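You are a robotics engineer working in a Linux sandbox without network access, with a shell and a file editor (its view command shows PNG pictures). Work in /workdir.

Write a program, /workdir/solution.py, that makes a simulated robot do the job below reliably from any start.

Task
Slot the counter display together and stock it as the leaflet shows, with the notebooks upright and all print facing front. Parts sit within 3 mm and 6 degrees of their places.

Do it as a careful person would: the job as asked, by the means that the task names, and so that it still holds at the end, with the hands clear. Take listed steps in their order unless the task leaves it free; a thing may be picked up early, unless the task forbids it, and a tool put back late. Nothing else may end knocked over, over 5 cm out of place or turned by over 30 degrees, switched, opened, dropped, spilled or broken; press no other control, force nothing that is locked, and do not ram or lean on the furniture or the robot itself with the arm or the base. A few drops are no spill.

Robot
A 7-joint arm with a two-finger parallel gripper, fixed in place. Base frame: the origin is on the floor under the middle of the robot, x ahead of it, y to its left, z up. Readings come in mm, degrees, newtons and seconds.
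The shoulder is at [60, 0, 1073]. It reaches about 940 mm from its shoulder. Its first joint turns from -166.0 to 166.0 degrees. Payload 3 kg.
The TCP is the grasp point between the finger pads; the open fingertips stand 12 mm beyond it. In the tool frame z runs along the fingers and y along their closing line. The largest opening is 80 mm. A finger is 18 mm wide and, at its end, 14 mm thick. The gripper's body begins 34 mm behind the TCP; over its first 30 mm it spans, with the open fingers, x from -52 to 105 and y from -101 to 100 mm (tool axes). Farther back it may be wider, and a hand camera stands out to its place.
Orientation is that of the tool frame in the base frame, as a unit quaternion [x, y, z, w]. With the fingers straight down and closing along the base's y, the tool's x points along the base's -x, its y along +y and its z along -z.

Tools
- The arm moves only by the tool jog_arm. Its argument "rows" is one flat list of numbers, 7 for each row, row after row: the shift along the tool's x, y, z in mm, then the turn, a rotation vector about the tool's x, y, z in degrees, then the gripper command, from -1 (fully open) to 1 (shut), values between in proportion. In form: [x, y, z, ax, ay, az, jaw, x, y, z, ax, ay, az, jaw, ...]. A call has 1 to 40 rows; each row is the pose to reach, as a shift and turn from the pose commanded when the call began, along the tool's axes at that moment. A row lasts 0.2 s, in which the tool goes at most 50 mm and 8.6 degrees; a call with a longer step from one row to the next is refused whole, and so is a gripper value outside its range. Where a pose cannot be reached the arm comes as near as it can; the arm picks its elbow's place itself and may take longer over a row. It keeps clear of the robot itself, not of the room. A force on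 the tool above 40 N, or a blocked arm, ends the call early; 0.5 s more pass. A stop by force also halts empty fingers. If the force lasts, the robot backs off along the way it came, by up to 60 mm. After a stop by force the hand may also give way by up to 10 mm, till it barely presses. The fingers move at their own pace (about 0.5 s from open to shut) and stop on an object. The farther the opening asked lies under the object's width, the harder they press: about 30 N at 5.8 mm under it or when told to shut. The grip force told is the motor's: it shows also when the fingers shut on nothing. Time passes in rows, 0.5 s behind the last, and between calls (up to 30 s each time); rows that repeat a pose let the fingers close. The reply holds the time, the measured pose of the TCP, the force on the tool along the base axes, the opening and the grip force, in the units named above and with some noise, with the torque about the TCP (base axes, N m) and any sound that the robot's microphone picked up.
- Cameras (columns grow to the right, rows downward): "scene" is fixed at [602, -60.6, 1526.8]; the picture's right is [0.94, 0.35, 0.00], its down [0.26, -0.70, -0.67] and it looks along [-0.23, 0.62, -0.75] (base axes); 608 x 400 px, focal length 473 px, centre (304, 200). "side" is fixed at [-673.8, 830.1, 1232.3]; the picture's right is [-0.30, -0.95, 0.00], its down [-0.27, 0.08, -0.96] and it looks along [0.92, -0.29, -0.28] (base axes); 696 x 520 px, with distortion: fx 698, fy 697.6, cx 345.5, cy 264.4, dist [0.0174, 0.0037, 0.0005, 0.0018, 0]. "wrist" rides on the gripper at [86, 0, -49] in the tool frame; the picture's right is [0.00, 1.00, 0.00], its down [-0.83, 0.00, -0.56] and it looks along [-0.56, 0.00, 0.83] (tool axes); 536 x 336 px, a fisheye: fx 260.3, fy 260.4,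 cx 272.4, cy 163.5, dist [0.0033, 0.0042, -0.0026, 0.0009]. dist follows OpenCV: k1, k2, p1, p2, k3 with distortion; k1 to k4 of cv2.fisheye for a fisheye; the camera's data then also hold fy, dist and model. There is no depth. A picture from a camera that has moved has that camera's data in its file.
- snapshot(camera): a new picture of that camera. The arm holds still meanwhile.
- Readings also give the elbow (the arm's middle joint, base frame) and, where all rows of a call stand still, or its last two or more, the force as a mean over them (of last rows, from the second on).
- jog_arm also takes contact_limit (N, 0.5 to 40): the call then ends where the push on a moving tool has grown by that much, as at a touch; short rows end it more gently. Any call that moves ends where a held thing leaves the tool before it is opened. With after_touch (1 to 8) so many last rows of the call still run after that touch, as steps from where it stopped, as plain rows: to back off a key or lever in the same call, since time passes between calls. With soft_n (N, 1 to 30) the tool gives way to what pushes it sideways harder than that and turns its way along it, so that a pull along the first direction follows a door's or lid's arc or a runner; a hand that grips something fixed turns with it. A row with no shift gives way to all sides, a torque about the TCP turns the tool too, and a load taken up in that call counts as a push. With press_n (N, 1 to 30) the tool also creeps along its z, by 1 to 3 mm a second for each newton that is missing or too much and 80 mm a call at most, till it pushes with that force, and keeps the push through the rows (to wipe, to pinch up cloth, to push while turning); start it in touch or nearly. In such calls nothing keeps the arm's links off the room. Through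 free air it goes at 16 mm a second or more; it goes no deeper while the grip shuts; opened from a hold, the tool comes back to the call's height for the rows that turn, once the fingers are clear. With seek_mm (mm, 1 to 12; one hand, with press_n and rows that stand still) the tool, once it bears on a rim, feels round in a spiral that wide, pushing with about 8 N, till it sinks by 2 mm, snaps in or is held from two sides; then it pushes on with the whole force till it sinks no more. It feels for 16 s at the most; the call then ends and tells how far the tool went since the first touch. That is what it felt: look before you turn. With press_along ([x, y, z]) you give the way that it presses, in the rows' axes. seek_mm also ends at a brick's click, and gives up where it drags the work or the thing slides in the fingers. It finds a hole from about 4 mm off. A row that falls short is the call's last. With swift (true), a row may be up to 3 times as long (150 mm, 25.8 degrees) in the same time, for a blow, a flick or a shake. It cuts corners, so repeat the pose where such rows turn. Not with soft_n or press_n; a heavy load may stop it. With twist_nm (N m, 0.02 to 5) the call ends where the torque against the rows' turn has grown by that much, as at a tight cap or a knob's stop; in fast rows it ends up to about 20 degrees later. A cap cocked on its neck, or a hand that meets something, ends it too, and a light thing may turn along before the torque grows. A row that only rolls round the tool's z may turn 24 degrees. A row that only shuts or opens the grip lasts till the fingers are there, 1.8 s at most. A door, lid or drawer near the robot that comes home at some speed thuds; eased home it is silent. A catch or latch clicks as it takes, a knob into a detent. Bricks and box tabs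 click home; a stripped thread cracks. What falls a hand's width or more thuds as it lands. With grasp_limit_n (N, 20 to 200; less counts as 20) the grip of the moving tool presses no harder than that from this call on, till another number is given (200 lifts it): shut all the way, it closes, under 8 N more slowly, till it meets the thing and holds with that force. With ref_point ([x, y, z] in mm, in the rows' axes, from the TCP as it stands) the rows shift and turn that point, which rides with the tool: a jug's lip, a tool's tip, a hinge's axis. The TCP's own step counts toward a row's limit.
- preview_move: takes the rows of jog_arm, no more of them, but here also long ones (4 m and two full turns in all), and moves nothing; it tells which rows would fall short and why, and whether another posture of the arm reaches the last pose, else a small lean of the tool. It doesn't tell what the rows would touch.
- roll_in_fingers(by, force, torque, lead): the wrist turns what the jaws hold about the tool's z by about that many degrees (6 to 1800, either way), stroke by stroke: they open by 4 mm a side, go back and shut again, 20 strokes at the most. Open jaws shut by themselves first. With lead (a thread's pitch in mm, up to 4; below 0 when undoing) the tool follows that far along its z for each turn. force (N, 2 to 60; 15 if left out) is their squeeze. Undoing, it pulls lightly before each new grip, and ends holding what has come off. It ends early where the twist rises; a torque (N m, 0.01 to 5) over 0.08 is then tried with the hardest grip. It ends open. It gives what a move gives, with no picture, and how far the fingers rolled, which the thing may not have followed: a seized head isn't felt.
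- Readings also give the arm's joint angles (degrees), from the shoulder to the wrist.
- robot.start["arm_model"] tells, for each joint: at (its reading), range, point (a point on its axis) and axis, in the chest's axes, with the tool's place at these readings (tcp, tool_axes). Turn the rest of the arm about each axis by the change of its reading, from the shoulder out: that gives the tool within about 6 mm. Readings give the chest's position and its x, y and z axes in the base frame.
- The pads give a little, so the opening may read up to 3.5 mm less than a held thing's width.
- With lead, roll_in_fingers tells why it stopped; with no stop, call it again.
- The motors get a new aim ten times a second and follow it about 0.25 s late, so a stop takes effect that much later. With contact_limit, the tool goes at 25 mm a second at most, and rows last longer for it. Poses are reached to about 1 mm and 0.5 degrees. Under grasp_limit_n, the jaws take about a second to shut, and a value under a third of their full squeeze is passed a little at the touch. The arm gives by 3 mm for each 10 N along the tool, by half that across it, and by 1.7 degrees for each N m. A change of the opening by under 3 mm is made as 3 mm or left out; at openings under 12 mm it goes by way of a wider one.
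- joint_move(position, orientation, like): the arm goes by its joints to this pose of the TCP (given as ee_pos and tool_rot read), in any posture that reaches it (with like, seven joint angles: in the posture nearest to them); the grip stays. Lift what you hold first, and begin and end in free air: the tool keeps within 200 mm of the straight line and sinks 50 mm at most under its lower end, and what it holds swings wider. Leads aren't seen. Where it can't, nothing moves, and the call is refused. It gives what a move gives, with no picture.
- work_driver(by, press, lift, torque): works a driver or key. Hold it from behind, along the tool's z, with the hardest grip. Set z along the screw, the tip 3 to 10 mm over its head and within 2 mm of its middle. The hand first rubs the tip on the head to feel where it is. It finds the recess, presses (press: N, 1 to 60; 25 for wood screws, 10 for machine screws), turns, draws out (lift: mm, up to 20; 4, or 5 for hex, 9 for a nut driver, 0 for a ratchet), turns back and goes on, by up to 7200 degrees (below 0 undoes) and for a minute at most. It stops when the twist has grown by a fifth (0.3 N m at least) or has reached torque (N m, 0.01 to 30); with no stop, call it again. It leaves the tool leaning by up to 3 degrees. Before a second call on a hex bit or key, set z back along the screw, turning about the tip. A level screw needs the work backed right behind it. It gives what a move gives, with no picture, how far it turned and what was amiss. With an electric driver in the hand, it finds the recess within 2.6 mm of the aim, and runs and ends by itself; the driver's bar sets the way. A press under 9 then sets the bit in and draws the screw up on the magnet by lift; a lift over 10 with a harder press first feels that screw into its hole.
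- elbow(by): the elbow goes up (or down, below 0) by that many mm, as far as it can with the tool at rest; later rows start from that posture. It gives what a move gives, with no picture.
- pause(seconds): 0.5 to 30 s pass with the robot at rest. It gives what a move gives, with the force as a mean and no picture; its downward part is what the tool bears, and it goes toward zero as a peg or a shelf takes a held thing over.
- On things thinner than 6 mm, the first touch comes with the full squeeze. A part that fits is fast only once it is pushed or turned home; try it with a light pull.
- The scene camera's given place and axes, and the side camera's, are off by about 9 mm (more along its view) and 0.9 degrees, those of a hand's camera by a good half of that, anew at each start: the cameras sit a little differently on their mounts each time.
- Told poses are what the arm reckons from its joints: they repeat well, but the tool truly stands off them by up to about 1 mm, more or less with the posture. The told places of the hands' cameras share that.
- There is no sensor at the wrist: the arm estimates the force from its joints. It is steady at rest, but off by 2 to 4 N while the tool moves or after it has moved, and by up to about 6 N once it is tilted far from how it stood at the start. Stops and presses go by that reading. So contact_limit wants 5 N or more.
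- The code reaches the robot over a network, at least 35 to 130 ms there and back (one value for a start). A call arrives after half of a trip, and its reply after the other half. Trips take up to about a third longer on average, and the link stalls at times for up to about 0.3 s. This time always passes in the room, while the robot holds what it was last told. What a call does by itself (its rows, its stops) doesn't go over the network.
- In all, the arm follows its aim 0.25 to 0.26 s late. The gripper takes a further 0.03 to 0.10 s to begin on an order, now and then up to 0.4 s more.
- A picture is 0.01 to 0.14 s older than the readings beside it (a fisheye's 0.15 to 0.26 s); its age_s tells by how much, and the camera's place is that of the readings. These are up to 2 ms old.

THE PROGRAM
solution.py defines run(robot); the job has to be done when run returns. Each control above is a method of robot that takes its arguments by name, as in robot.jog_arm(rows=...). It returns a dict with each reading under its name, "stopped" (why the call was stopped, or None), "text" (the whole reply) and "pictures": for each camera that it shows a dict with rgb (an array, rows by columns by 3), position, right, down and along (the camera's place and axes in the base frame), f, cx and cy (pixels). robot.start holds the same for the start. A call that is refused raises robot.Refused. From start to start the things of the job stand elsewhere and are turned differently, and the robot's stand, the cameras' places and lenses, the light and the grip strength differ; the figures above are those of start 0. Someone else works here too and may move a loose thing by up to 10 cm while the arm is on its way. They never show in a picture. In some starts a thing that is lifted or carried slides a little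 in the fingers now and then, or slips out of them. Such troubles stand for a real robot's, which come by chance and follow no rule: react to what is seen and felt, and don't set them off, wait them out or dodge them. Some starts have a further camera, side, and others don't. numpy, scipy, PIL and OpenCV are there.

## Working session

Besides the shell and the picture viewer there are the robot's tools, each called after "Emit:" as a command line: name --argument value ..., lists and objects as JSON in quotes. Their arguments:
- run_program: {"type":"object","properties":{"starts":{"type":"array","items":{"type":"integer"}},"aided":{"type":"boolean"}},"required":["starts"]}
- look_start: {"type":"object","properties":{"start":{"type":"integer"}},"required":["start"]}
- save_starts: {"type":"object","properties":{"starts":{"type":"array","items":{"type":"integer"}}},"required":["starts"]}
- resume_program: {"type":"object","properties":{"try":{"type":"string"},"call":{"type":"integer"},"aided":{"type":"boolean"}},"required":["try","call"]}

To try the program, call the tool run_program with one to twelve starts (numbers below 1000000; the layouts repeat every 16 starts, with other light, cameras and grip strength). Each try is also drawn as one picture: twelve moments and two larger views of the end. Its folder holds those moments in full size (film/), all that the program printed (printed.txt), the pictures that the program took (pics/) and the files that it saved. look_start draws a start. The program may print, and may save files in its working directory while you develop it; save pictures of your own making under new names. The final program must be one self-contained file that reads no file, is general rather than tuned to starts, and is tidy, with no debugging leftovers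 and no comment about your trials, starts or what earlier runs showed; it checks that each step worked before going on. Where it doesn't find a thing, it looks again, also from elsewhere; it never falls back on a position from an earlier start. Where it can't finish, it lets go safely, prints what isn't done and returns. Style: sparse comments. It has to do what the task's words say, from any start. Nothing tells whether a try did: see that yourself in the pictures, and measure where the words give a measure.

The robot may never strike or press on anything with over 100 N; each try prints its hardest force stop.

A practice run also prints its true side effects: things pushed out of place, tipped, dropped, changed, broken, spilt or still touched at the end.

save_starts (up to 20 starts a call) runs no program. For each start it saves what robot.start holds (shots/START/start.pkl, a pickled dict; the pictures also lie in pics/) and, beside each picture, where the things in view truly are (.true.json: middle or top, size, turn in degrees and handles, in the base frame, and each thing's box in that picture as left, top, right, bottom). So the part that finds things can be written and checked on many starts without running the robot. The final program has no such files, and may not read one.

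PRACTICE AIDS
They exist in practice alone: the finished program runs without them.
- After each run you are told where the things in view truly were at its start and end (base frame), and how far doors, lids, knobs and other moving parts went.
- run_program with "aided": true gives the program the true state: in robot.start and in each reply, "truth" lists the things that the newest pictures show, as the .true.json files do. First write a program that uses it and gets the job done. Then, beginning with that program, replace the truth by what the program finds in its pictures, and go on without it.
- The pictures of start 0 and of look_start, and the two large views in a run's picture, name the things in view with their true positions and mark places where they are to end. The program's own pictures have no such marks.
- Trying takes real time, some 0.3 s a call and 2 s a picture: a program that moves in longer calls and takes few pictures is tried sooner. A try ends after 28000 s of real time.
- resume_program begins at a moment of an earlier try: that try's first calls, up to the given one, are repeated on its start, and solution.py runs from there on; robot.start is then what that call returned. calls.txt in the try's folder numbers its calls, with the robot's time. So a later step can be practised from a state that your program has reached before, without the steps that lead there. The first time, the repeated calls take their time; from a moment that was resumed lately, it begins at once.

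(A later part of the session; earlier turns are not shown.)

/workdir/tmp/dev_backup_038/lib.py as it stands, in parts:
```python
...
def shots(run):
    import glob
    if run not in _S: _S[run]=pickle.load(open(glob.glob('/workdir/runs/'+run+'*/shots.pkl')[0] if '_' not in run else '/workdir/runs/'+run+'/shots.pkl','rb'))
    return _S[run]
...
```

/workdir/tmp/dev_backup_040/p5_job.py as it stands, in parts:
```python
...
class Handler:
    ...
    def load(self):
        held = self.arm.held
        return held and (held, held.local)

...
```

Emit:
run_program --starts '[3000,3001,3002,3003,3004,3005,3006,3007,3008,3009,3010,3011]' --aided false

```text
start 3000: the program ran to its end; ended at 1431 s after 606 calls; force stops 0; side effects: none; picture: runs/041_start3000/film.png
truly, at the start (base frame, mm): display plinth middle [316.0, 534.0, 766.0], turned 51.0 degrees; side board middle [310.0, 296.0, 807.0], turned -45.0 degrees; side board middle [393.0, 214.0, 807.0], turned -45.0 degrees; low cross board middle [68.0, 645.0, 772.0], turned -37.0 degrees; medium cross board middle [101.0, 689.0, 785.0], turned -37.0 degrees; tall cross board middle [137.0, 737.0, 798.0], turned -37.0 degrees; divider middle [390.0, 294.0, 800.0], turned -45.0 degrees; display notebook middle [519.0, 342.0, 811.0], turned -45.0 degrees; display notebook middle [392.0, 377.0, 811.0], turned -45.0 degrees; display notebook middle [473.0, 296.0, 811.0], turned -45.0 degrees; display notebook middle [438.0, 423.0, 811.0], turned -45.0 degrees; header sign middle [173.0, 787.0, 870.0], turned -37.0 degrees; board holder middle [122.0, 717.0, 760.0], turned -37.0 degrees; book holder middle [415.0, 319.0, 752.0], turned -45.0 degrees
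truly, at the end (base frame, mm): display plinth middle [314.0, 531.0, 766.0], turned 51.0 degrees; side board middle [268.0, 452.0, 807.0], turned 141.0 degrees; side board middle [380.0, 593.0, 807.0], turned 141.0 degrees; low cross board middle [337.0, 511.0, 786.0], turned 51.0 degrees; medium cross board middle [324.0, 522.0, 799.0], turned 51.0 degrees; tall cross board middle [311.0, 533.0, 812.0], turned 51.0 degrees; divider middle [324.0, 522.0, 834.0], turned 141.0 degrees; display notebook middle [302.0, 482.0, 825.0], turned 52.0 degrees; display notebook middle [358.0, 553.0, 825.0], turned 52.0 degrees; display notebook middle [289.0, 492.0, 855.0], turned 52.0 degrees; display notebook middle [345.0, 563.0, 855.0], turned 52.0 degrees; header sign middle [294.0, 546.0, 870.0], turned 51.0 degrees; board holder middle [120.0, 715.0, 760.0], turned -37.0 degrees

start 3001: the program ran to its end; ended at 1402 s after 589 calls; force stops 0; side effects: none; picture: runs/041_start3001/film.png
truly, at the start (base frame, mm): display plinth middle [332.0, 398.0, 766.0], turned -148.0 degrees; side board middle [483.0, 264.0, 807.0], turned -75.0 degrees; side board middle [512.0, 152.0, 807.0], turned -75.0 degrees; low cross board middle [55.0, 584.0, 772.0], turned -55.0 degrees; medium cross board middle [100.0, 615.0, 785.0], turned -55.0 degrees; tall cross board middle [150.0, 649.0, 798.0], turned -55.0 degrees; divider middle [551.0, 222.0, 800.0], turned -75.0 degrees; display notebook middle [686.0, 198.0, 811.0], turned -75.0 degrees; display notebook middle [594.0, 292.0, 811.0], turned -75.0 degrees; display notebook middle [623.0, 182.0, 811.0], turned -75.0 degrees; display notebook middle [657.0, 308.0, 811.0], turned -75.0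 degrees; header sign middle [200.0, 684.0, 870.0], turned -55.0 degrees; board holder middle [129.0, 635.0, 760.0], turned -55.0 degrees; leaflet middle [516.0, 724.0, 873.0], turned -35.0 degrees
truly, at the end (base frame, mm): display plinth middle [333.0, 398.0, 766.0], turned -148.0 degrees; side board middle [402.0, 458.0, 807.0], turned -57.0 degrees; side board middle [250.0, 361.0, 807.0], turned -57.0 degrees; low cross board middle [317.0, 424.0, 786.0], turned -148.0 degrees; medium cross board middle [326.0, 410.0, 799.0], turned -148.0 degrees; tall cross board middle [335.0, 395.0, 812.0], turned -148.0 degrees; divider middle [326.0, 410.0, 834.0], turned -58.0 degrees; display notebook middle [359.0, 440.0, 825.0], turned -147.0 degrees; display notebook middle [283.0, 393.0, 825.0], turned -148.0 degrees; display notebook middle [369.0, 426.0, 855.0], turned -148.0 degrees; display notebook middle [292.0, 378.0, 855.0], turned -148.0 degrees; header sign middle [346.0, 377.0, 870.0], turned -148.0 degrees; leaflet middle [516.0, 724.0, 873.0], turned -35.0 degrees; board holder middle [121.0, 655.0, 760.0], turned -55.0 degrees
truly, parts that move: light switch rocker turns from -7 (shut) to 7 (open) degrees: 7 at the start, 7 to 7 on the way, 7 at the end

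start 3002: the program ran to its end; ended at 788 s after 336 calls; force stops 0; side effects: none; picture: runs/041_start3002/film.png
truly, at the start (base frame, mm): display plinth middle [382.0, 419.0, 766.0], turned -154.0 degrees; side board middle [494.0, 173.0, 807.0], turned -32.0 degrees; side board middle [592.0, 112.0, 807.0], turned -32.0 degrees; low cross board middle [148.0, 597.0, 772.0], turned -52.0 degrees; medium cross board middle [192.0, 631.0, 785.0], turned -52.0 degrees; tall cross board middle [239.0, 669.0, 798.0], turned -52.0 degrees; divider middle [572.0, 189.0, 800.0], turned -32.0 degrees; display notebook middle [687.0, 264.0, 811.0], turned -32.0 degrees; display notebook middle [556.0, 270.0, 811.0], turned -32.0 degrees; display notebook middle [653.0, 209.0, 811.0], turned -32.0 degrees; display notebook middle [591.0, 325.0, 811.0], turned -32.0 degrees; header sign middle [287.0, 707.0, 870.0], turned -52.0 degrees; book holder middle [591.0, 219.0, 752.0], turned -32.0 degrees
truly, at the end (base frame, mm): display plinth middle [406.0, 381.0, 766.0], turned -134.0 degrees; side board middle [460.0, 454.0, 807.0], turned -45.0 degrees; side board middle [333.0, 326.0, 807.0], turned -45.0 degrees; low cross board middle [385.0, 402.0, 786.0], turned -135.0 degrees; medium cross board middle [397.0, 390.0, 799.0], turned -135.0 degrees; tall cross board middle [409.0, 378.0, 812.0], turned -135.0 degrees; divider middle [397.0, 390.0, 834.0], turned -44.0 degrees; display notebook middle [422.0, 427.0, 825.0], turned -134.0 degrees; display notebook middle [358.0, 363.0, 825.0], turned -135.0 degrees; display notebook middle [434.0, 416.0, 855.0], turned -135.0 degrees; display notebook middle [370.0, 351.0, 855.0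], turned -134.0 degrees; header sign middle [426.0, 361.0, 870.0], turned -134.0 degrees; board holder middle [219.0, 653.0, 760.0], turned -52.0 degrees

start 3003: the program ran to its end; ended at 822 s after 346 calls; force stops 0; side effects: none; picture: runs/041_start3003/film.png
truly, at the start (base frame, mm): display plinth middle [458.0, 564.0, 766.0], turned -127.0 degrees; side board middle [622.0, 299.0, 807.0], turned -63.0 degrees; side board middle [674.0, 195.0, 807.0], turned -63.0 degrees; low cross board middle [158.0, 629.0, 772.0], turned -33.0 degrees; medium cross board middle [188.0, 675.0, 785.0], turned -33.0 degrees; tall cross board middle [221.0, 725.0, 798.0], turned -33.0 degrees; divider middle [698.0, 271.0, 800.0], turned -63.0 degrees; display notebook middle [835.0, 276.0, 811.0], turned -63.0 degrees; display notebook middle [726.0, 349.0, 811.0], turned -63.0 degrees; display notebook middle [777.0, 247.0, 811.0], turned -63.0 degrees; display notebook middle [784.0, 378.0, 811.0], turned -63.0 degrees; header sign middle [255.0, 777.0, 870.0], turned -33.0 degrees; board holder middle [207.0, 704.0, 760.0], turned -33.0 degrees
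truly, at the end (base frame, mm): display plinth middle [420.0, 510.0, 766.0], turned -127.0 degrees; side board middle [464.0, 590.0, 807.0], turned -37.0 degrees; side board middle [355.0, 446.0, 807.0], turned -37.0 degrees; low cross board middle [396.0, 528.0, 786.0], turned -127.0 degrees; medium cross board middle [410.0, 518.0, 799.0], turned -127.0 degrees; tall cross board middle [423.0, 507.0, 812.0], turned 53.0 degrees; divider middle [409.0, 518.0, 835.0], turned -37.0 degrees; display notebook middle [431.0, 559.0, 825.0], turned -127.0 degrees; display notebook middle [376.0, 487.0, 825.0], turned -127.0 degrees; display notebook middle [445.0, 548.0, 855.0], turned -127.0 degrees; display notebook middle [389.0, 474.0, 855.0], turned -127.0 degrees; header sign middle [442.0, 494.0, 870.0], turned -127.0 degrees; book holder middle [729.0, 287.0, 752.0], turned -63.0 degrees

start 3004: the program ran to its end; ended at 883 s after 356 calls; force stops 0; side effects: none; picture: runs/041_start3004/film.png
truly, at the start (base frame, mm): display plinth middle [557.0, 563.0, 766.0], turned 135.0 degrees; side board middle [595.0, 185.0, 807.0], turned -33.0 degrees; side board middle [692.0, 122.0, 807.0], turned -33.0 degrees; low cross board middle [229.0, 640.0, 772.0], turned -57.0 degrees; medium cross board middle [276.0, 670.0, 785.0], turned -57.0 degrees; tall cross board middle [326.0, 702.0, 798.0], turned -57.0 degrees; divider middle [673.0, 200.0, 800.0], turned -33.0 degrees; display notebook middle [790.0, 273.0, 811.0], turned -33.0 degrees; display notebook middle [659.0, 281.0, 811.0], turned -33.0 degrees; display notebook middle [754.0, 219.0, 811.0], turned -33.0 degrees; display notebook middle [694.0, 335.0, 811.0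], turned -33.0 degrees; header sign middle [378.0, 735.0, 870.0], turned -57.0 degrees; book holder middle [693.0, 229.0, 752.0], turned -33.0 degrees
truly, at the end (base frame, mm): display plinth middle [522.0, 452.0, 766.0], turned 138.0 degrees; side board middle [597.0, 401.0, 807.0], turned -132.0 degrees; side board middle [464.0, 523.0, 807.0], turned -132.0 degrees; low cross board middle [543.0, 475.0, 786.0], turned 138.0 degrees; medium cross board middle [531.0, 462.0, 799.0], turned 138.0 degrees; tall cross board middle [520.0, 450.0, 812.0], turned -42.0 degrees; divider middle [531.0, 462.0, 834.0], turned -132.0 degrees; display notebook middle [569.0, 437.0, 825.0], turned 138.0 degrees; display notebook middle [503.0, 498.0, 825.0], turned 138.0 degrees; display notebook middle [558.0, 425.0, 855.0], turned 138.0 degrees; display notebook middle [492.0, 486.0, 855.0], turned 138.0 degrees; header sign middle [505.0, 434.0, 870.0], turned 138.0 degrees; board holder middle [304.0, 690.0, 760.0], turned -57.0 degrees

start 3005: the program ran to its end; ended at 835 s after 345 calls; force stops 0; side effects: none; picture: runs/041_start3005/film.png
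truly, at the start (base frame, mm): display plinth middle [374.0, 469.0, 766.0], turned 132.0 degrees; side board middle [546.0, 205.0, 807.0], turned -14.0 degrees; side board middle [659.0, 177.0, 807.0], turned -14.0 degrees; low cross board middle [106.0, 691.0, 772.0], turned -55.0 degrees; medium cross board middle [151.0, 722.0, 785.0], turned -55.0 degrees; tall cross board middle [200.0, 756.0, 798.0], turned -55.0 degrees; divider middle [616.0, 245.0, 800.0], turned -14.0 degrees; display notebook middle [701.0, 352.0, 811.0], turned -14.0 degrees; display notebook middle [575.0, 317.0, 811.0], turned -14.0 degrees; display notebook middle [685.0, 289.0, 811.0], turned -14.0 degrees; display notebook middle [590.0, 380.0, 811.0], turned -14.0 degrees; header sign middle [251.0, 791.0, 870.0], turned -55.0 degrees
truly, at the end (base frame, mm): display plinth middle [374.0, 468.0, 766.0], turned 131.0 degrees; side board middle [443.0, 409.0, 807.0], turned -138.0 degrees; side board middle [324.0, 544.0, 807.0], turned -138.0 degrees; low cross board middle [396.0, 487.0, 786.0], turned 131.0 degrees; medium cross board middle [384.0, 476.0, 799.0], turned 131.0 degrees; tall cross board middle [371.0, 465.0, 812.0], turned -49.0 degrees; divider middle [384.0, 476.0, 834.0], turned -138.0 degrees; display notebook middle [420.0, 448.0, 825.0], turned 131.0 degrees; display notebook middle [361.0, 516.0, 825.0], turned 132.0 degrees; display notebook middle [407.0, 438.0, 855.0], turned 131.0 degrees; display notebook middle [349.0, 503.0, 855.0], turned 131.0 degrees; header sign middle [352.0, 449.0, 870.0], turned 131.0 degrees; board holder middle [181.0, 741.0, 760.0], turned -55.0 degrees

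start 3006: the program ran to its end; ended at 760 s after 328 calls; force stops 1, the hardest at 46 N; side effects: none; picture: runs/041_start3006/film.png
truly, at the start (base frame, mm): display plinth middle [322.0, 447.0, 766.0], turned -139.0 degrees; side board middle [404.0, 233.0, 807.0], turned -34.0 degrees; side board middle [500.0, 168.0, 807.0], turned -34.0 degrees; low cross board middle [124.0, 641.0, 772.0], turned -50.0 degrees; medium cross board middle [166.0, 676.0, 785.0], turned -50.0 degrees; tall cross board middle [212.0, 715.0, 798.0], turned -50.0 degrees; divider middle [482.0, 246.0, 800.0], turned -34.0 degrees; display notebook middle [600.0, 318.0, 811.0], turned -34.0 degrees; display notebook middle [469.0, 328.0, 811.0], turned -34.0 degrees; display notebook middle [563.0, 264.0, 811.0], turned -34.0 degrees; display notebook middle [505.0, 382.0, 811.0], turned -34.0 degrees; header sign middle [259.0, 755.0, 870.0], turned -50.0 degrees; book holder middle [502.0, 275.0, 752.0], turned -34.0 degrees
truly, at the end (base frame, mm): display plinth middle [346.0, 416.0, 766.0], turned -150.0 degrees; side board middle [418.0, 471.0, 807.0], turned -60.0 degrees; side board middle [262.0, 382.0, 807.0], turned -60.0 degrees; low cross board middle [332.0, 441.0, 786.0], turned -150.0 degrees; medium cross board middle [340.0, 427.0, 799.0], turned -150.0 degrees; tall cross board middle [349.0, 412.0, 812.0], turned -150.0 degrees; divider middle [341.0, 427.0, 834.0], turned -60.0 degrees; display notebook middle [374.0, 457.0, 825.0], turned -150.0 degrees; display notebook middle [296.0, 412.0, 825.0], turned -151.0 degrees; display notebook middle [383.0, 442.0, 855.0], turned -150.0 degrees; display notebook middle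 [304.0, 398.0, 855.0], turned -150.0 degrees; header sign middle [358.0, 394.0, 870.0], turned -150.0 degrees; board holder middle [192.0, 698.0, 760.0], turned -50.0 degrees

start 3007: the program ran to its end; ended at 731 s after 324 calls; force stops 0; side effects: none; picture: runs/041_start3007/film.png
truly, at the start (base frame, mm): display plinth middle [347.0, 524.0, 766.0], turned -139.0 degrees; side board middle [395.0, 344.0, 807.0], turned -57.0 degrees; side board middle [459.0, 247.0, 807.0], turned -57.0 degrees; low cross board middle [73.0, 724.0, 772.0], turned -42.0 degrees; medium cross board middle [110.0, 765.0, 785.0], turned -42.0 degrees; tall cross board middle [150.0, 810.0, 798.0], turned -42.0 degrees; divider middle [473.0, 326.0, 800.0], turned -57.0 degrees; display notebook middle [609.0, 347.0, 811.0], turned -57.0 degrees; display notebook middle [492.0, 406.0, 811.0], turned -57.0 degrees; display notebook middle [554.0, 311.0, 811.0], turned -57.0 degrees; display notebook middle [546.0, 442.0, 811.0], turned -57.0 degrees; header sign middle [191.0, 855.0, 870.0], turned -42.0 degrees; book holder middle [502.0, 345.0, 752.0], turned -57.0 degrees
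truly, at the end (base frame, mm): display plinth middle [347.0, 524.0, 766.0], turned -139.0 degrees; side board middle [407.0, 593.0, 807.0], turned -49.0 degrees; side board middle [270.0, 475.0, 807.0], turned -49.0 degrees; low cross board middle [327.0, 546.0, 786.0], turned -139.0 degrees; medium cross board middle [338.0, 534.0, 799.0], turned -139.0 degrees; tall cross board middle [350.0, 521.0, 812.0], turned -139.0 degrees; divider middle [338.0, 534.0, 835.0], turned -49.0 degrees; display notebook middle [368.0, 569.0, 825.0], turned -139.0 degrees; display notebook middle [299.0, 510.0, 825.0], turned -140.0 degrees; display notebook middle [378.0, 556.0, 855.0], turned -140.0 degrees; display notebook middle [310.0, 498.0, 855.0], turned -140.0 degrees; header sign middle [363.0, 505.0, 870.0], turned -139.0 degrees; board holder middle [133.0, 791.0, 760.0], turned -42.0 degrees

start 3008: the program ran to its end; ended at 1496 s after 600 calls; force stops 0; side effects: none; picture: runs/041_start3008/film.png
truly, at the start (base frame, mm): display plinth middle [444.0, 518.0, 766.0], turned 45.0 degrees; side board middle [485.0, 350.0, 807.0], turned -66.0 degrees; side board middle [533.0, 244.0, 807.0], turned -66.0 degrees; low cross board middle [279.0, 619.0, 772.0], turned -16.0 degrees; medium cross board middle [294.0, 672.0, 785.0], turned -16.0 degrees; tall cross board middle [311.0, 730.0, 798.0], turned -16.0 degrees; divider middle [559.0, 319.0, 800.0], turned -66.0 degrees; display notebook middle [696.0, 318.0, 811.0], turned -66.0 degrees; display notebook middle [591.0, 396.0, 811.0], turned -66.0 degrees; display notebook middle [637.0, 292.0, 811.0], turned -66.0 degrees; display notebook middle [650.0, 422.0, 811.0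], turned -66.0 degrees; header sign middle [327.0, 789.0, 870.0], turned -16.0 degrees; board holder middle [304.0, 706.0, 760.0], turned -16.0 degrees
truly, at the end (base frame, mm): display plinth middle [443.0, 518.0, 766.0], turned 45.0 degrees; side board middle [389.0, 445.0, 807.0], turned 135.0 degrees; side board middle [516.0, 572.0, 807.0], turned 135.0 degrees; low cross board middle [464.0, 497.0, 786.0], turned -135.0 degrees; medium cross board middle [452.0, 508.0, 799.0], turned 45.0 degrees; tall cross board middle [440.0, 520.0, 812.0], turned -135.0 degrees; divider middle [452.0, 508.0, 834.0], turned 135.0 degrees; display notebook middle [427.0, 471.0, 825.0], turned 45.0 degrees; display notebook middle [491.0, 534.0, 825.0], turned 45.0 degrees; display notebook middle [415.0, 482.0, 855.0], turned 45.0 degrees; display notebook middle [478.0, 546.0, 855.0], turned 45.0 degrees; header sign middle [423.0, 538.0, 870.0], turned 45.0 degrees; board holder middle [304.0, 707.0, 760.0], turned -16.0 degrees

start 3009: the program ran to its end; ended at 1044 s after 451 calls; force stops 0; side effects: none; picture: runs/041_start3009/film.png
truly, at the start (base frame, mm): display plinth middle [445.0, 381.0, 766.0], turned 32.0 degrees; side board middle [495.0, 183.0, 807.0], turned -54.0 degrees; side board middle [563.0, 89.0, 807.0], turned -54.0 degrees; low cross board middle [119.0, 580.0, 772.0], turned -56.0 degrees; medium cross board middle [165.0, 611.0, 785.0], turned -56.0 degrees; tall cross board middle [215.0, 645.0, 798.0], turned -56.0 degrees; divider middle [573.0, 168.0, 800.0], turned -54.0 degrees; display notebook middle [708.0, 195.0, 811.0], turned -54.0 degrees; display notebook middle [589.0, 250.0, 811.0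], turned -54.0 degrees; display notebook middle [655.0, 157.0, 811.0], turned -54.0 degrees; display notebook middle [642.0, 288.0, 811.0], turned -54.0 degrees; header sign middle [265.0, 679.0, 870.0], turned -56.0 degrees; book holder middle [602.0, 189.0, 752.0], turned -54.0 degrees
truly, at the end (base frame, mm): display plinth middle [445.0, 381.0, 766.0], turned 33.0 degrees; side board middle [375.0, 320.0, 807.0], turned 123.0 degrees; side board middle [527.0, 418.0, 807.0], turned 123.0 degrees; low cross board middle [460.0, 355.0, 786.0], turned -147.0 degrees; medium cross board middle [451.0, 369.0, 799.0], turned -147.0 degrees; tall cross board middle [442.0, 384.0, 812.0], turned -147.0 degrees; divider middle [451.0, 369.0, 834.0], turned 123.0 degrees; display notebook middle [418.0, 339.0, 825.0], turned 33.0 degrees; display notebook middle [495.0, 388.0, 825.0], turned 33.0 degrees; display notebook middle [409.0, 353.0, 855.0], turned 33.0 degrees; display notebook middle [485.0, 401.0, 855.0], turned 33.0 degrees; header sign middle [429.0, 404.0, 870.0], turned 33.0 degrees; book holder middle [603.0, 189.0, 752.0], turned -54.0 degrees; leaflet middle [625.0, 674.0, 873.0], turned -46.0 degrees

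start 3010: the program ran to its end; ended at 730 s after 323 calls; force stops 0; side effects: none; picture: runs/041_start3010/film.png
truly, at the start (base frame, mm): display plinth middle [665.0, 171.0, 766.0], turned -77.0 degrees; side board middle [576.0, -46.0, 807.0], turned -106.0 degrees; side board middle [544.0, -157.0, 807.0], turned -106.0 degrees; low cross board middle [612.0, 434.0, 772.0], turned -94.0 degrees; medium cross board middle [667.0, 431.0, 785.0], turned -94.0 degrees; tall cross board middle [727.0, 426.0, 798.0], turned -94.0 degrees; divider middle [613.0, -116.0, 800.0], turned -106.0 degrees; display notebook middle [717.0, -206.0, 811.0], turned -106.0 degrees; display notebook middle [686.0, -78.0, 811.0], turned -106.0 degrees; display notebook middle [655.0, -188.0, 811.0], turned -106.0 degrees; display notebook middle [749.0, -96.0, 811.0], turned -106.0 degrees; header sign middle [788.0, 422.0, 870.0], turned -94.0 degrees; board holder middle [702.0, 428.0, 760.0], turned -94.0 degrees
truly, at the end (base frame, mm): display plinth middle [661.0, 125.0, 766.0], turned -77.0 degrees; side board middle [627.0, 210.0, 807.0], turned 14.0 degrees; side board middle [669.0, 35.0, 807.0], turned 14.0 degrees; low cross board middle [632.0, 118.0, 786.0], turned -77.0 degrees; medium cross board middle [648.0, 122.0, 799.0], turned -77.0 degrees; tall cross board middle [665.0, 126.0, 812.0], turned -77.0 degrees; divider middle [648.0, 122.0, 834.0], turned 14.0 degrees; display notebook middle [629.0, 165.0, 825.0], turned -77.0 degrees; display notebook middle [650.0, 76.0, 825.0], turned -77.0 degrees; display notebook middle [646.0, 168.0, 855.0], turned -77.0 degrees; display notebook middle [666.0, 81.0, 855.0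], turned -76.0 degrees; header sign middle [685.0, 131.0, 870.0], turned -77.0 degrees; board holder middle [702.0, 427.0, 760.0], turned -94.0 degrees

start 3011: the program ran to its end; ended at 1568 s after 667 calls; force stops 0; side effects: none; picture: runs/041_start3011/film.png
truly, at the start (base frame, mm): display plinth middle [556.0, 527.0, 766.0], turned 120.0 degrees; side board middle [618.0, 272.0, 807.0], turned -42.0 degrees; side board middle [704.0, 194.0, 807.0], turned -42.0 degrees; low cross board middle [289.0, 637.0, 772.0], turned -16.0 degrees; medium cross board middle [304.0, 690.0, 785.0], turned -16.0 degrees; tall cross board middle [320.0, 747.0, 798.0], turned -16.0 degrees; divider middle [698.0, 273.0, 800.0], turned -42.0 degrees; display notebook middle [825.0, 327.0, 811.0], turned -42.0 degrees; display notebook middle [697.0, 356.0, 811.0], turned -42.0 degrees; display notebook middle [781.0, 279.0, 811.0], turned -42.0 degrees; display notebook middle [740.0, 404.0, 811.0], turned -42.0 degrees; header sign middle [337.0, 807.0, 870.0], turned -16.0 degrees; board holder middle [314.0, 723.0, 760.0], turned -16.0 degrees
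truly, at the end (base frame, mm): display plinth middle [538.0, 509.0, 766.0], turned 120.0 degrees; side board middle [595.0, 436.0, 807.0], turned -150.0 degrees; side board middle [505.0, 592.0, 807.0], turned -150.0 degrees; low cross board middle [564.0, 524.0, 786.0], turned 120.0 degrees; medium cross board middle [550.0, 515.0, 799.0], turned 120.0 degrees; tall cross board middle [535.0, 506.0, 812.0], turned 120.0 degrees; divider middle [550.0, 515.0, 835.0], turned -149.0 degrees; display notebook middle [579.0, 482.0, 825.0], turned 120.0 degrees; display notebook middle [535.0, 558.0, 825.0], turned 120.0 degrees; display notebook middle [565.0, 472.0, 855.0], turned 120.0 degrees; display notebook middle [520.0, 549.0, 855.0], turned 121.0 degrees; header sign middle [513.0, 494.0, 870.0], turned 120.0 degrees; book holder middle [681.0, 281.0, 752.0], turned -42.0 degrees
Stopped: the book holder is not where it was
```

```bash
cd /workdir; ls runs/041_start3011; ls runs/041_start3011/pics | wc -l; cat runs/041_start3011/printed.txt; tail -5 runs/041_start3011/calls.txt; cat dev/summ.py; cat dev/hooks.txt
```

```text
calls.txt
film
film.png
pics
printed.txt
solution.py
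288
Stopped: the book holder is not where it was
663 1559.1 s jog_arm
664 1559.2 s snapshot
665 1564.4 s jog_arm
666 1564.5 s snapshot
667 1568.2 s jog_arm
# summ.py RUNPREFIX : per part, the probes that it took
import sys,re,glob
for d in sorted(glob.glob('/workdir/runs/%s*'%sys.argv[1])):
    o=d.split('_start')[1].ljust(5)
    for l in open(d+'/notes.txt'):
        b=[[float(x) for x in s.split()] for s in re.findall(r'\[([-0-9. ]*)\]',l)]
        w=(l.split() or [""])[0]
        if w=='=====': o+=' |'+l.split()[1][:3]
        if w=='toe': o+=' t%.0f'%b[1][2]
        if w=='stepped': o+=' s%.0f'%b[0][2]
        if w=='insert': o+=' %.0f'%b[1][2]
        if w=='slide': o+=' SLID'+l.split()[1]
        if w=='trouble': o+=' !'+l[8:50].strip()+'!'
        if w=='drag' and 'holder' in l or w=='drag' and 'plinth' in l: o+=' D'
        if w=='end': o+='  T'+l.split()[5]
    print(o)


# ================================================================ dev hooks
import pickle, time


def fmt(a):
    if isinstance(a, str) or a is None: return str(a)
    if isinstance(a, (float, np.floating)): return '%.2f' % a
    if isinstance(a, (list, tuple, np.ndarray)): return '[' + ' '.join(fmt(x) for x in a) + ']'
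    return str(a)


class Stop(Exception): pass


NOTES, SHOTS, STATE = [], [], {}
LOUD = ("=====", "end", "stop!")


def note(*a):
    line = ' '.join(map(fmt, a))
    NOTES.append(line)
    if a[0] in LOUD and a[0] != "=====": print(STATE.get('part', ''), line)
    if a[0] == "=====": STATE['part'] = a[1]


TRUE_NAMES = {"plinth": "display plinth", "header": "header sign"}


def truth_check(job, truth):
    T = truth['things'] if isinstance(truth, dict) else truth
    out = []
    for b in job.scene.known():
        name = TRUE_NAMES.get(b.name, "display notebook" if "notebook" in b.name else b.name)
        mine = [t for t in T if t['name'] == name]
        if not mine or b.name == "leaflet" or b.parent is job.scene.hand and job.scene.hand.local is None: continue
        mid = (b.corners.min(0) + b.corners.max(0)) / 2
        if "notebook" in b.name: mid[0] = 0
        c = carry(b.world, mid)
        t = min(mine, key=lambda t: np.linalg.norm(t['centre'] - c))
        d = (t['centre'] - c) @ b.world[:3, :3]
        if len(mine) < (4 if "notebook" in name else 2 if "side" in name else 1) and np.linalg.norm(d) > 40: continue
        key = id(b)
        if np.linalg.norm(d - STATE.get(key, 0)) > 2.5:
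            STATE[key] = d
            out.append('%s off %s tilt %s' % (b.name, fmt(d.round(1)), t.get('tilt')))
    if out: note("TRUTH", len(SHOTS) - 1, '; '.join(out))


class Spy:
    def __init__(self, robot):
        self._r, self.start, self.Refused, self.n = robot, robot.start, robot.Refused, 0

    def __getattr__(self, name):
        f = getattr(self._r, name)

        def call(**k):
            r = f(**k)
            self.n += 1
            self.last = r
            if 'heard' in r['text']: note("heard", self.n, [l for l in r['text'].split('\n') if 'heard' in l])
            return r
        return call


_look, _run = Arm.look, run


def look(self):
    view = _look(self)
    job, r = STATE['job'], self.robot.last
    job.scene.set_hand(view.hand, view.opening)
    bodies = job.scene.bases + job.scene.parts + [job.scene.hand]
    pic = dict(r['pictures']['wrist'])
    pic['rgb'] = cv2.imencode('.png', pic['rgb'])[1]
    SHOTS.append(dict(last_held=self.last_held, mount=self.mount, table=job.scene.table, done=[bodies.index(b) for b in job.done], dragged={bodies.index(b): m for b, m in job.dragged.items()}, jaw=self.jaw, pic=pic, hand=view.hand, opening=view.opening, lens=self.lens.local, truth=r.get('truth'), call=self.robot.n,
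                      state=[(bodies.index(b.parent) if b.parent else None, b.local, b.rest) for b in bodies], reading={k: v for k, v in self.reading.items() if k not in ('pictures', 'truth', 'text')}))
    note("look", len(SHOTS) - 1, "call", self.robot.n, "t", self.reading['t'], view.hand[:3, 3])
    if r.get('truth') and STATE.get('part'): truth_check(job, r['truth'])
    return view


Arm.look = look


def run(robot):
    job = STATE['job'] = Job(Spy(robot))
    t = time.time()
    try:
        job.run()
    finally:
        note("end", job.robot.n, "calls", len(SHOTS), "pictures", job.arm.reading['t'], "s; real", time.time() - t, "cpu", time.process_time())
        open('notes.txt', 'w').write('\n'.join(NOTES) + '\n')
        pickle.dump(SHOTS, open('shots.pkl', 'wb'))
```

View /workdir/runs/041_start3011/film.png

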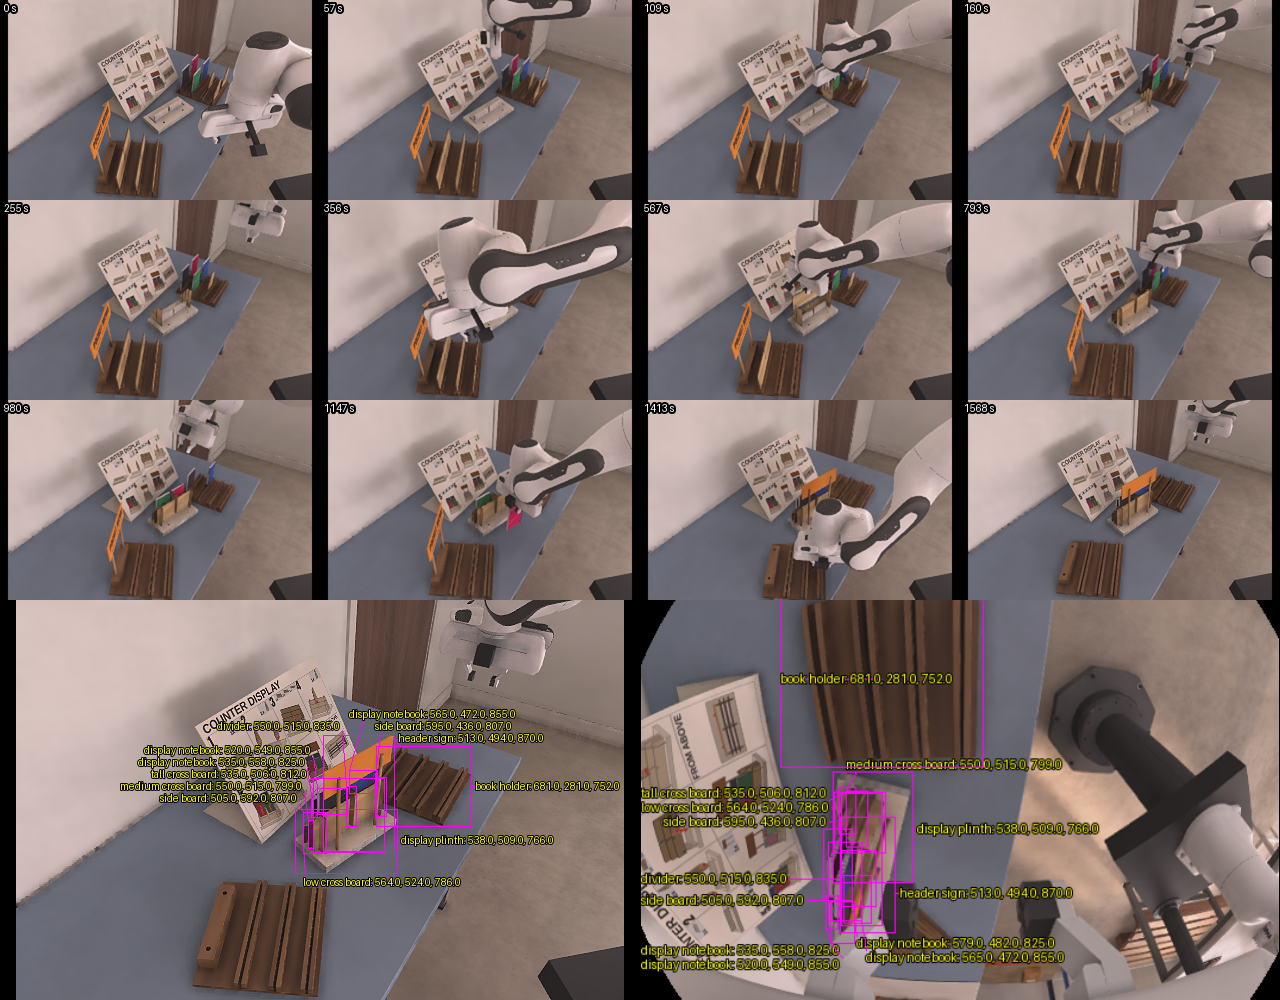

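```bash
cd /workdir; ls runs/041_start3011/pics | tail -8; python - <<'E'
import cv2,glob,numpy as np
f=sorted(glob.glob('/workdir/runs/041_start3011/pics/*wrist.png'))[-6:]
ims=[cv2.imread(x) for x in f]
cv2.imwrite('/workdir/tmp/a.png',np.vstack([np.hstack(ims[:3]),np.hstack(ims[3:])]))
E
cat > dev/endcheck.py <<'E'
# endcheck.py FILE : FILE holds lines "start: truly, at the end ..."; prints the worst offsets in the plinth's frame
import re,sys,numpy as np
from scipy.optimize import least_squares
NOM={'side board':[(-90,-13,807,90),(90,-13,807,90)],'low cross board':[(0,-30,786,0)],'medium cross board':[(0,-13,799,0)],'tall cross board':[(0,4,812,0)],
 'divider':[(0,-13,834,90)],'display notebook':[(-45,-21.5,825,0),(45,-21.5,825,0),(-45,-4.5,855,0),(45,-4.5,855,0)],'header sign':[(0,25,870,0)]}
for l in open(sys.argv[1]):
    if not l.strip(): continue
    T=[(n.strip(),np.array(eval(p)),float(a)) for n,p,a in re.findall(r'([a-z ]+) middle (\[[^\]]*\]), turned (-?[\d.]+)',l)]
    _,c,a=[t for t in T if t[0]=='display plinth'][0]
    R=np.array([[np.cos(np.radians(a)),np.sin(np.radians(a))],[-np.sin(np.radians(a)),np.cos(np.radians(a))]])
    worst,wa,n=(0,''),0,0
    for name,p,b in T:
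        if name not in NOM: continue
        q=np.r_[R@(p-c)[:2],p[2]]; m=min(NOM[name],key=lambda m:np.linalg.norm(q-m[:3])); n+=1
        per=180 if 'cross' in name else 360
        worst=max(worst,(np.linalg.norm(q-m[:3]),name)); wa=max(wa,abs((b-a-m[3]+per/2)%per-per/2))
    print(l.split(':')[0],n,'parts; worst %.1f mm (%s), %.0f deg'%(*worst,wa))
E
cat > tmp/e041.txt <<'E'
3000: display plinth middle [314.0, 531.0, 766.0], turned 51.0 degrees; side board middle [268.0, 452.0, 807.0], turned 141.0 degrees; side board middle [380.0, 593.0, 807.0], turned 141.0 degrees; low cross board middle [337.0, 511.0, 786.0], turned 51.0 degrees; medium cross board middle [324.0, 522.0, 799.0], turned 51.0 degrees; tall cross board middle [311.0, 533.0, 812.0], turned 51.0 degrees; divider middle [324.0, 522.0, 834.0], turned 141.0 degrees; display notebook middle [302.0, 482.0, 825.0], turned 52.0 degrees; display notebook middle [358.0, 553.0, 825.0], turned 52.0 degrees; display notebook middle [289.0, 492.0, 855.0], turned 52.0 degrees; display notebook middle [345.0, 563.0, 855.0], turned 52.0 degrees; header sign middle [294.0, 546.0, 870.0], turned 51.0 degrees
3001: display plinth middle [333.0, 398.0, 766.0], turned -148.0 degrees; side board middle [402.0, 458.0, 807.0], turned -57.0 degrees; side board middle [250.0, 361.0, 807.0], turned -57.0 degrees; low cross board middle [317.0, 424.0, 786.0], turned -148.0 degrees; medium cross board middle [326.0, 410.0, 799.0], turned -148.0 degrees; tall cross board middle [335.0, 395.0, 812.0], turned -148.0 degrees; divider middle [326.0, 410.0, 834.0], turned -58.0 degrees; display notebook middle [359.0, 440.0, 825.0], turned -147.0 degrees; display notebook middle [283.0, 393.0, 825.0], turned -148.0 degrees; display notebook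 middle [369.0, 426.0, 855.0], turned -148.0 degrees; display notebook middle [292.0, 378.0, 855.0], turned -148.0 degrees; header sign middle [346.0, 377.0, 870.0], turned -148.0 degrees
3002: display plinth middle [406.0, 381.0, 766.0], turned -134.0 degrees; side board middle [460.0, 454.0, 807.0], turned -45.0 degrees; side board middle [333.0, 326.0, 807.0], turned -45.0 degrees; low cross board middle [385.0, 402.0, 786.0], turned -135.0 degrees; medium cross board middle [397.0, 390.0, 799.0], turned -135.0 degrees; tall cross board middle [409.0, 378.0, 812.0], turned -135.0 degrees; divider middle [397.0, 390.0, 834.0], turned -44.0 degrees; display notebook middle [422.0, 427.0, 825.0], turned -134.0 degrees; display notebook middle [358.0, 363.0, 825.0], turned -135.0 degrees; display notebook middle [434.0, 416.0, 855.0], turned -135.0 degrees; display notebook middle [370.0, 351.0, 855.0], turned -134.0 degrees; header sign middle [426.0, 361.0, 870.0], turned -134.0 degrees
3003: display plinth middle [420.0, 510.0, 766.0], turned -127.0 degrees; side board middle [464.0, 590.0, 807.0], turned -37.0 degrees; side board middle [355.0, 446.0, 807.0], turned -37.0 degrees; low cross board middle [396.0, 528.0, 786.0], turned -127.0 degrees; medium cross board middle [410.0, 518.0, 799.0], turned -127.0 degrees; tall cross board middle [423.0, 507.0, 812.0], turned 53.0 degrees; divider middle [409.0, 518.0, 835.0], turned -37.0 degrees; display notebook middle [431.0, 559.0, 825.0], turned -127.0 degrees; display notebook middle [376.0, 487.0, 825.0], turned -127.0 degrees; display notebook middle [445.0, 548.0, 855.0], turned -127.0 degrees; display notebook middle [389.0, 474.0, 855.0], turned -127.0 degrees; header sign middle [442.0, 494.0, 870.0], turned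 -127.0 degrees
3004: display plinth middle [522.0, 452.0, 766.0], turned 138.0 degrees; side board middle [597.0, 401.0, 807.0], turned -132.0 degrees; side board middle [464.0, 523.0, 807.0], turned -132.0 degrees; low cross board middle [543.0, 475.0, 786.0], turned 138.0 degrees; medium cross board middle [531.0, 462.0, 799.0], turned 138.0 degrees; tall cross board middle [520.0, 450.0, 812.0], turned -42.0 degrees; divider middle [531.0, 462.0, 834.0], turned -132.0 degrees; display notebook middle [569.0, 437.0, 825.0], turned 138.0 degrees; display notebook middle [503.0, 498.0, 825.0], turned 138.0 degrees; display notebook middle [558.0, 425.0, 855.0], turned 138.0 degrees; display notebook middle [492.0, 486.0, 855.0], turned 138.0 degrees; header sign middle [505.0, 434.0, 870.0], turned 138.0 degrees
3005: display plinth middle [374.0, 468.0, 766.0], turned 131.0 degrees; side board middle [443.0, 409.0, 807.0], turned -138.0 degrees; side board middle [324.0, 544.0, 807.0], turned -138.0 degrees; low cross board middle [396.0, 487.0, 786.0], turned 131.0 degrees; medium cross board middle [384.0, 476.0, 799.0], turned 131.0 degrees; tall cross board middle [371.0, 465.0, 812.0], turned -49.0 degrees; divider middle [384.0, 476.0, 834.0], turned -138.0 degrees; display notebook middle [420.0, 448.0, 825.0], turned 131.0 degrees; display notebook middle [361.0, 516.0, 825.0], turned 132.0 degrees; display notebook middle [407.0, 438.0, 855.0], turned 131.0 degrees; display notebook middle [349.0, 503.0, 855.0], turned 131.0 degrees; header sign middle [352.0, 449.0, 870.0], turned 131.0 degrees
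3006: display plinth middle [346.0, 416.0, 766.0], turned -150.0 degrees; side board middle [418.0, 471.0, 807.0], turned -60.0 degrees; side board middle [262.0, 382.0, 807.0], turned -60.0 degrees; low cross board middle [332.0, 441.0, 786.0], turned -150.0 degrees; medium cross board middle [340.0, 427.0, 799.0], turned -150.0 degrees; tall cross board middle [349.0, 412.0, 812.0], turned -150.0 degrees; divider middle [341.0, 427.0, 834.0], turned -60.0 degrees; display notebook middle [374.0, 457.0, 825.0], turned -150.0 degrees; display notebook middle [296.0, 412.0, 825.0], turned -151.0 degrees; display notebook middle [383.0, 442.0, 855.0], turned -150.0 degrees; display notebook middle [304.0, 398.0, 855.0], turned -150.0 degrees; header sign middle [358.0, 394.0, 870.0], turned -150.0 degrees
3007: display plinth middle [347.0, 524.0, 766.0], turned -139.0 degrees; side board middle [407.0, 593.0, 807.0], turned -49.0 degrees; side board middle [270.0, 475.0, 807.0], turned -49.0 degrees; low cross board middle [327.0, 546.0, 786.0], turned -139.0 degrees; medium cross board middle [338.0, 534.0, 799.0], turned -139.0 degrees; tall cross board middle [350.0, 521.0, 812.0], turned -139.0 degrees; divider middle [338.0, 534.0, 835.0], turned -49.0 degrees; display notebook middle [368.0, 569.0, 825.0], turned -139.0 degrees; display notebook middle [299.0, 510.0, 825.0], turned -140.0 degrees; display notebook middle [378.0, 556.0, 855.0], turned -140.0 degrees; display notebook middle [310.0, 498.0, 855.0], turned -140.0 degrees; header sign middle [363.0, 505.0, 870.0], turned -139.0 degrees
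3008: display plinth middle [443.0, 518.0, 766.0], turned 45.0 degrees; side board middle [389.0, 445.0, 807.0], turned 135.0 degrees; side board middle [516.0, 572.0, 807.0], turned 135.0 degrees; low cross board middle [464.0, 497.0, 786.0], turned -135.0 degrees; medium cross board middle [452.0, 508.0, 799.0], turned 45.0 degrees; tall cross board middle [440.0, 520.0, 812.0], turned -135.0 degrees; divider middle [452.0, 508.0, 834.0], turned 135.0 degrees; display notebook middle [427.0, 471.0, 825.0], turned 45.0 degrees; display notebook middle [491.0, 534.0, 825.0], turned 45.0 degrees; display notebook middle [415.0, 482.0, 855.0], turned 45.0 degrees; display notebook middle [478.0, 546.0, 855.0], turned 45.0 degrees; header sign middle [423.0, 538.0, 870.0], turned 45.0 degrees
3009: display plinth middle [445.0, 381.0, 766.0], turned 33.0 degrees; side board middle [375.0, 320.0, 807.0], turned 123.0 degrees; side board middle [527.0, 418.0, 807.0], turned 123.0 degrees; low cross board middle [460.0, 355.0, 786.0], turned -147.0 degrees; medium cross board middle [451.0, 369.0, 799.0], turned -147.0 degrees; tall cross board middle [442.0, 384.0, 812.0], turned -147.0 degrees; divider middle [451.0, 369.0, 834.0], turned 123.0 degrees; display notebook middle [418.0, 339.0, 825.0], turned 33.0 degrees; display notebook middle [495.0, 388.0, 825.0], turned 33.0 degrees; display notebook middle [409.0, 353.0, 855.0], turned 33.0 degrees; display notebook middle [485.0, 401.0, 855.0], turned 33.0 degrees; header sign middle [429.0, 404.0, 870.0], turned 33.0 degrees
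3010: display plinth middle [661.0, 125.0, 766.0], turned -77.0 degrees; side board middle [627.0, 210.0, 807.0], turned 14.0 degrees; side board middle [669.0, 35.0, 807.0], turned 14.0 degrees; low cross board middle [632.0, 118.0, 786.0], turned -77.0 degrees; medium cross board middle [648.0, 122.0, 799.0], turned -77.0 degrees; tall cross board middle [665.0, 126.0, 812.0], turned -77.0 degrees; divider middle [648.0, 122.0, 834.0], turned 14.0 degrees; display notebook middle [629.0, 165.0, 825.0], turned -77.0 degrees; display notebook middle [650.0, 76.0, 825.0], turned -77.0 degrees; display notebook middle [646.0, 168.0, 855.0], turned -77.0 degrees; display notebook middle [666.0, 81.0, 855.0], turned -76.0 degrees; header sign middle [685.0, 131.0, 870.0], turned -77.0 degrees
3011: display plinth middle [538.0, 509.0, 766.0], turned 120.0 degrees; side board middle [595.0, 436.0, 807.0], turned -150.0 degrees; side board middle [505.0, 592.0, 807.0], turned -150.0 degrees; low cross board middle [564.0, 524.0, 786.0], turned 120.0 degrees; medium cross board middle [550.0, 515.0, 799.0], turned 120.0 degrees; tall cross board middle [535.0, 506.0, 812.0], turned 120.0 degrees; divider middle [550.0, 515.0, 835.0], turned -149.0 degrees; display notebook middle [579.0, 482.0, 825.0], turned 120.0 degrees; display notebook middle [535.0, 558.0, 825.0], turned 120.0 degrees; display notebook middle [565.0, 472.0, 855.0], turned 120.0 degrees; display notebook middle [520.0, 549.0, 855.0], turned 121.0 degrees; header sign middle [513.0, 494.0, 870.0], turned 120.0 degrees
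E
python dev/endcheck.py tmp/e041.txt; grep -n "SLOT_X\|HOLE_Y\|POST_Y" dev/p1_geo.py | head -4
```

```text
718_wrist.json
718_wrist.png
720_wrist.json
720_wrist.png
724_wrist.json
724_wrist.png
726_wrist.json
726_wrist.png
3000 11 parts; worst 1.2 mm (display notebook), 1 deg
3001 11 parts; worst 1.4 mm (side board), 1 deg
3002 11 parts; worst 3.3 mm (header sign), 1 deg
3003 11 parts; worst 2.8 mm (display notebook), 0 deg
3004 11 parts; worst 1.2 mm (display notebook), 0 deg
3005 11 parts; worst 4.1 mm (header sign), 1 deg
3006 11 parts; worst 1.5 mm (divider), 1 deg
3007 11 parts; worst 1.4 mm (display notebook), 1 deg
3008 11 parts; worst 3.3 mm (header sign), 0 deg
3009 11 parts; worst 3.1 mm (header sign), 0 deg
3010 11 parts; worst 1.4 mm (display notebook), 1 deg
3011 11 parts; worst 4.2 mm (header sign), 1 deg
118:SLOT_X, SLOT_Y, HOLE_X, HOLE_Y, PLINTH_TOP = 90.0, -13.0, 60.0, 32.0, 22.0
120:POST_Y = 5.75
129:                   block((s * SLOT_X - 2.3, s * SLOT_X + 2.3), (SLOT_Y - 25.3, SLOT_Y + 25.3), top, "slot"),
130:                   peg(s * HOLE_X, HOLE_Y, [(4.3, z) for z in top], "slot")]
```

View /workdir/tmp/a.png

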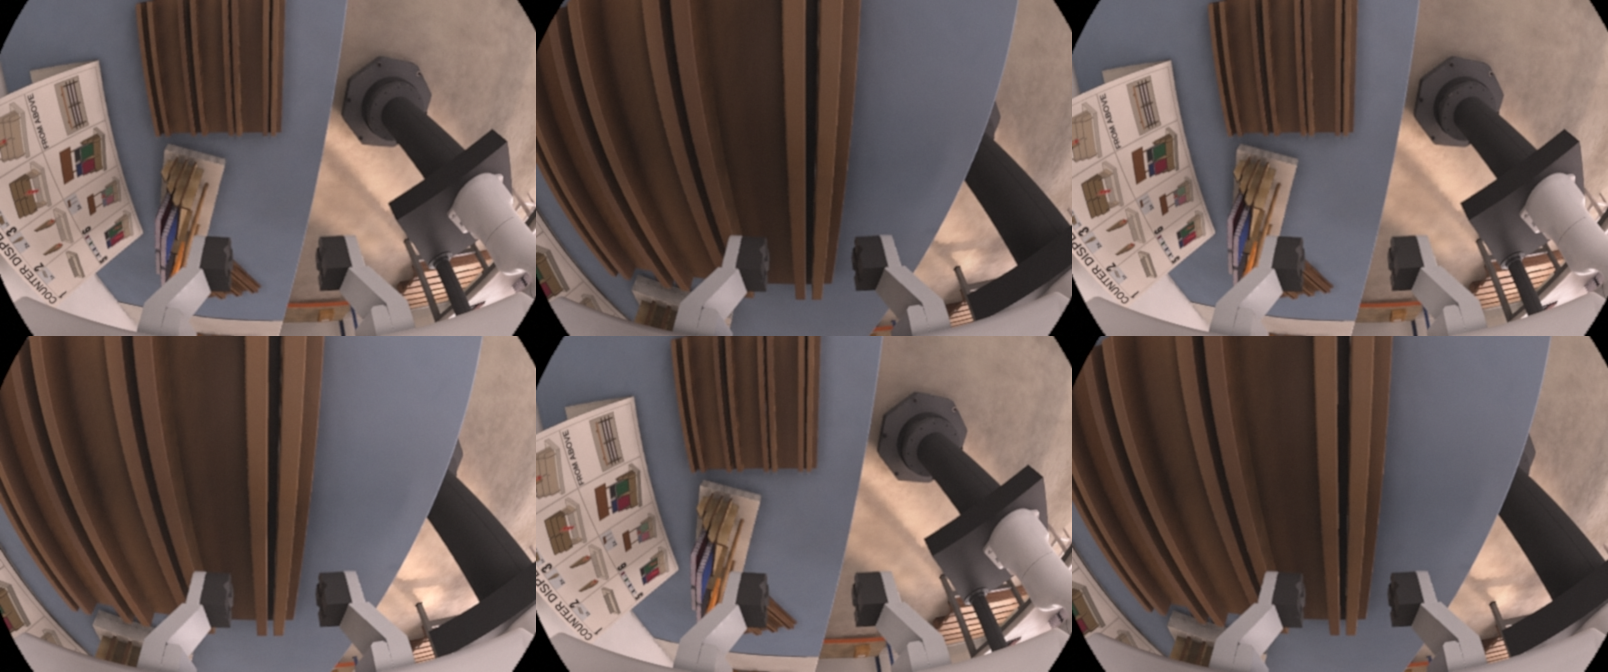

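```bash
cd /workdir; python - <<'E'
import json,glob,pickle,numpy as np
f=sorted(glob.glob('shots/0/pics/*scene*.true.json')+glob.glob('shots/0/*scene*.true.json')+glob.glob('start0/pics/*.true.json'))
print(f)
d=json.load(open(f[0]))
T=d['things'] if isinstance(d,dict) else d
print([k for k in d] if isinstance(d,dict) else '')
for t in T:
    if t['name'] in('header sign','board holder','display plinth'): print(t)
if isinstance(d,dict):
    for k in d:
        if k!='things': print(k,d[k])
for r in sorted(glob.glob('runs/034_*')):
    S=pickle.load(open(r+'/shots.pkl','rb'))
    out=[]
    for base,rng in (('board holder',range(len(S))),('display plinth',range(len(S)-1,len(S)-4,-1))):
        for i in rng:
            tr=S[i]['truth']; tr=tr['things'] if isinstance(tr,dict) else tr
            h=[t for t in tr if t['name']=='header sign']; b=[t for t in tr if t['name']==base]
            if h and b:
                h,b=h[0],b[0]; a=np.radians(b['yaw'] if 'yaw' in b else b['turn'])
                q=np.array(h['centre'])-b['centre']
                out.append((base,round(q[0]*np.cos(a)+q[1]*np.sin(a),1),round(-q[0]*np.sin(a)+q[1]*np.cos(a),1),h['centre'][2],h.get('tilt'))); break
    print(r[-9:],out)
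E
```

```text
['shots/0/pics/000_scene.true.json']
['time_s', 'things']
{'name': 'display plinth', 'centre': [444.0, 518.0, 766.0], 'size': [224.0, 110.0, 52.0], 'yaw': 45.0, 'tilt': 0, 'foot_top_z': [740.0, 792.0], 'box': [279, 201, 400, 281]}
{'name': 'header sign', 'centre': [328.0, 789.0, 870.0], 'size': [190.0, 11.0, 244.0], 'yaw': -16.0, 'tilt': 1, 'foot_top_z': [748.0, 992.0], 'box': [293, 46, 368, 144]}
time_s 0.0
_start100 [('board holder', np.float64(0.2), np.float64(87.3), 870.0, 1), ('display plinth', np.float64(-0.4), np.float64(25.5), 870.0, 3)]
_start101 [('board holder', np.float64(-0.6), np.float64(87.0), 870.0, 1), ('display plinth', np.float64(0.3), np.float64(29.8), 870.0, 0)]
_start102 [('board holder', np.float64(-1.0), np.float64(86.3), 870.0, 1), ('display plinth', np.float64(0.4), np.float64(29.3), 870.0, 0)]
_start103 [('board holder', np.float64(-0.5), np.float64(86.4), 870.0, 1), ('display plinth', np.float64(0.4), np.float64(29.4), 870.0, 0)]
_start104 [('board holder', np.float64(-0.6), np.float64(87.2), 870.0, 1), ('display plinth', np.float64(0.3), np.float64(29.8), 870.0, 0)]
_start105 [('board holder', np.float64(0.6), np.float64(86.3), 870.0, 1), ('display plinth', np.float64(0.3), np.float64(26.9), 870.0, 1)]
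_start106 [('board holder', np.float64(-0.7), np.float64(86.8), 870.0, 1), ('display plinth', np.float64(0.5), np.float64(29.1), 870.0, 1)]
_start107 [('board holder', np.float64(0.5), np.float64(87.4), 870.0, 1), ('display plinth', np.float64(0.5), np.float64(24.2), 870.0, 3)]
_start108 [('board holder', np.float64(1.2), np.float64(86.3), 870.0, 1), ('display plinth', np.float64(0.6), np.float64(24.8), 870.0, 3)]
_start109 [('board holder', np.float64(0.6), np.float64(86.3), 870.0, 1), ('display plinth', np.float64(-0.4), np.float64(25.5), 870.0, 3)]
_start110 [('board holder', np.float64(0.3), np.float64(85.9), 870.0, 1), ('display plinth', np.float64(-0.2), np.float64(24.6), 870.0, 3)]
_start111 [('board holder', np.float64(-0.5), np.float64(85.7), 870.0, 1), ('display plinth', np.float64(0.4), np.float64(24.8), 870.0, 3)]
```

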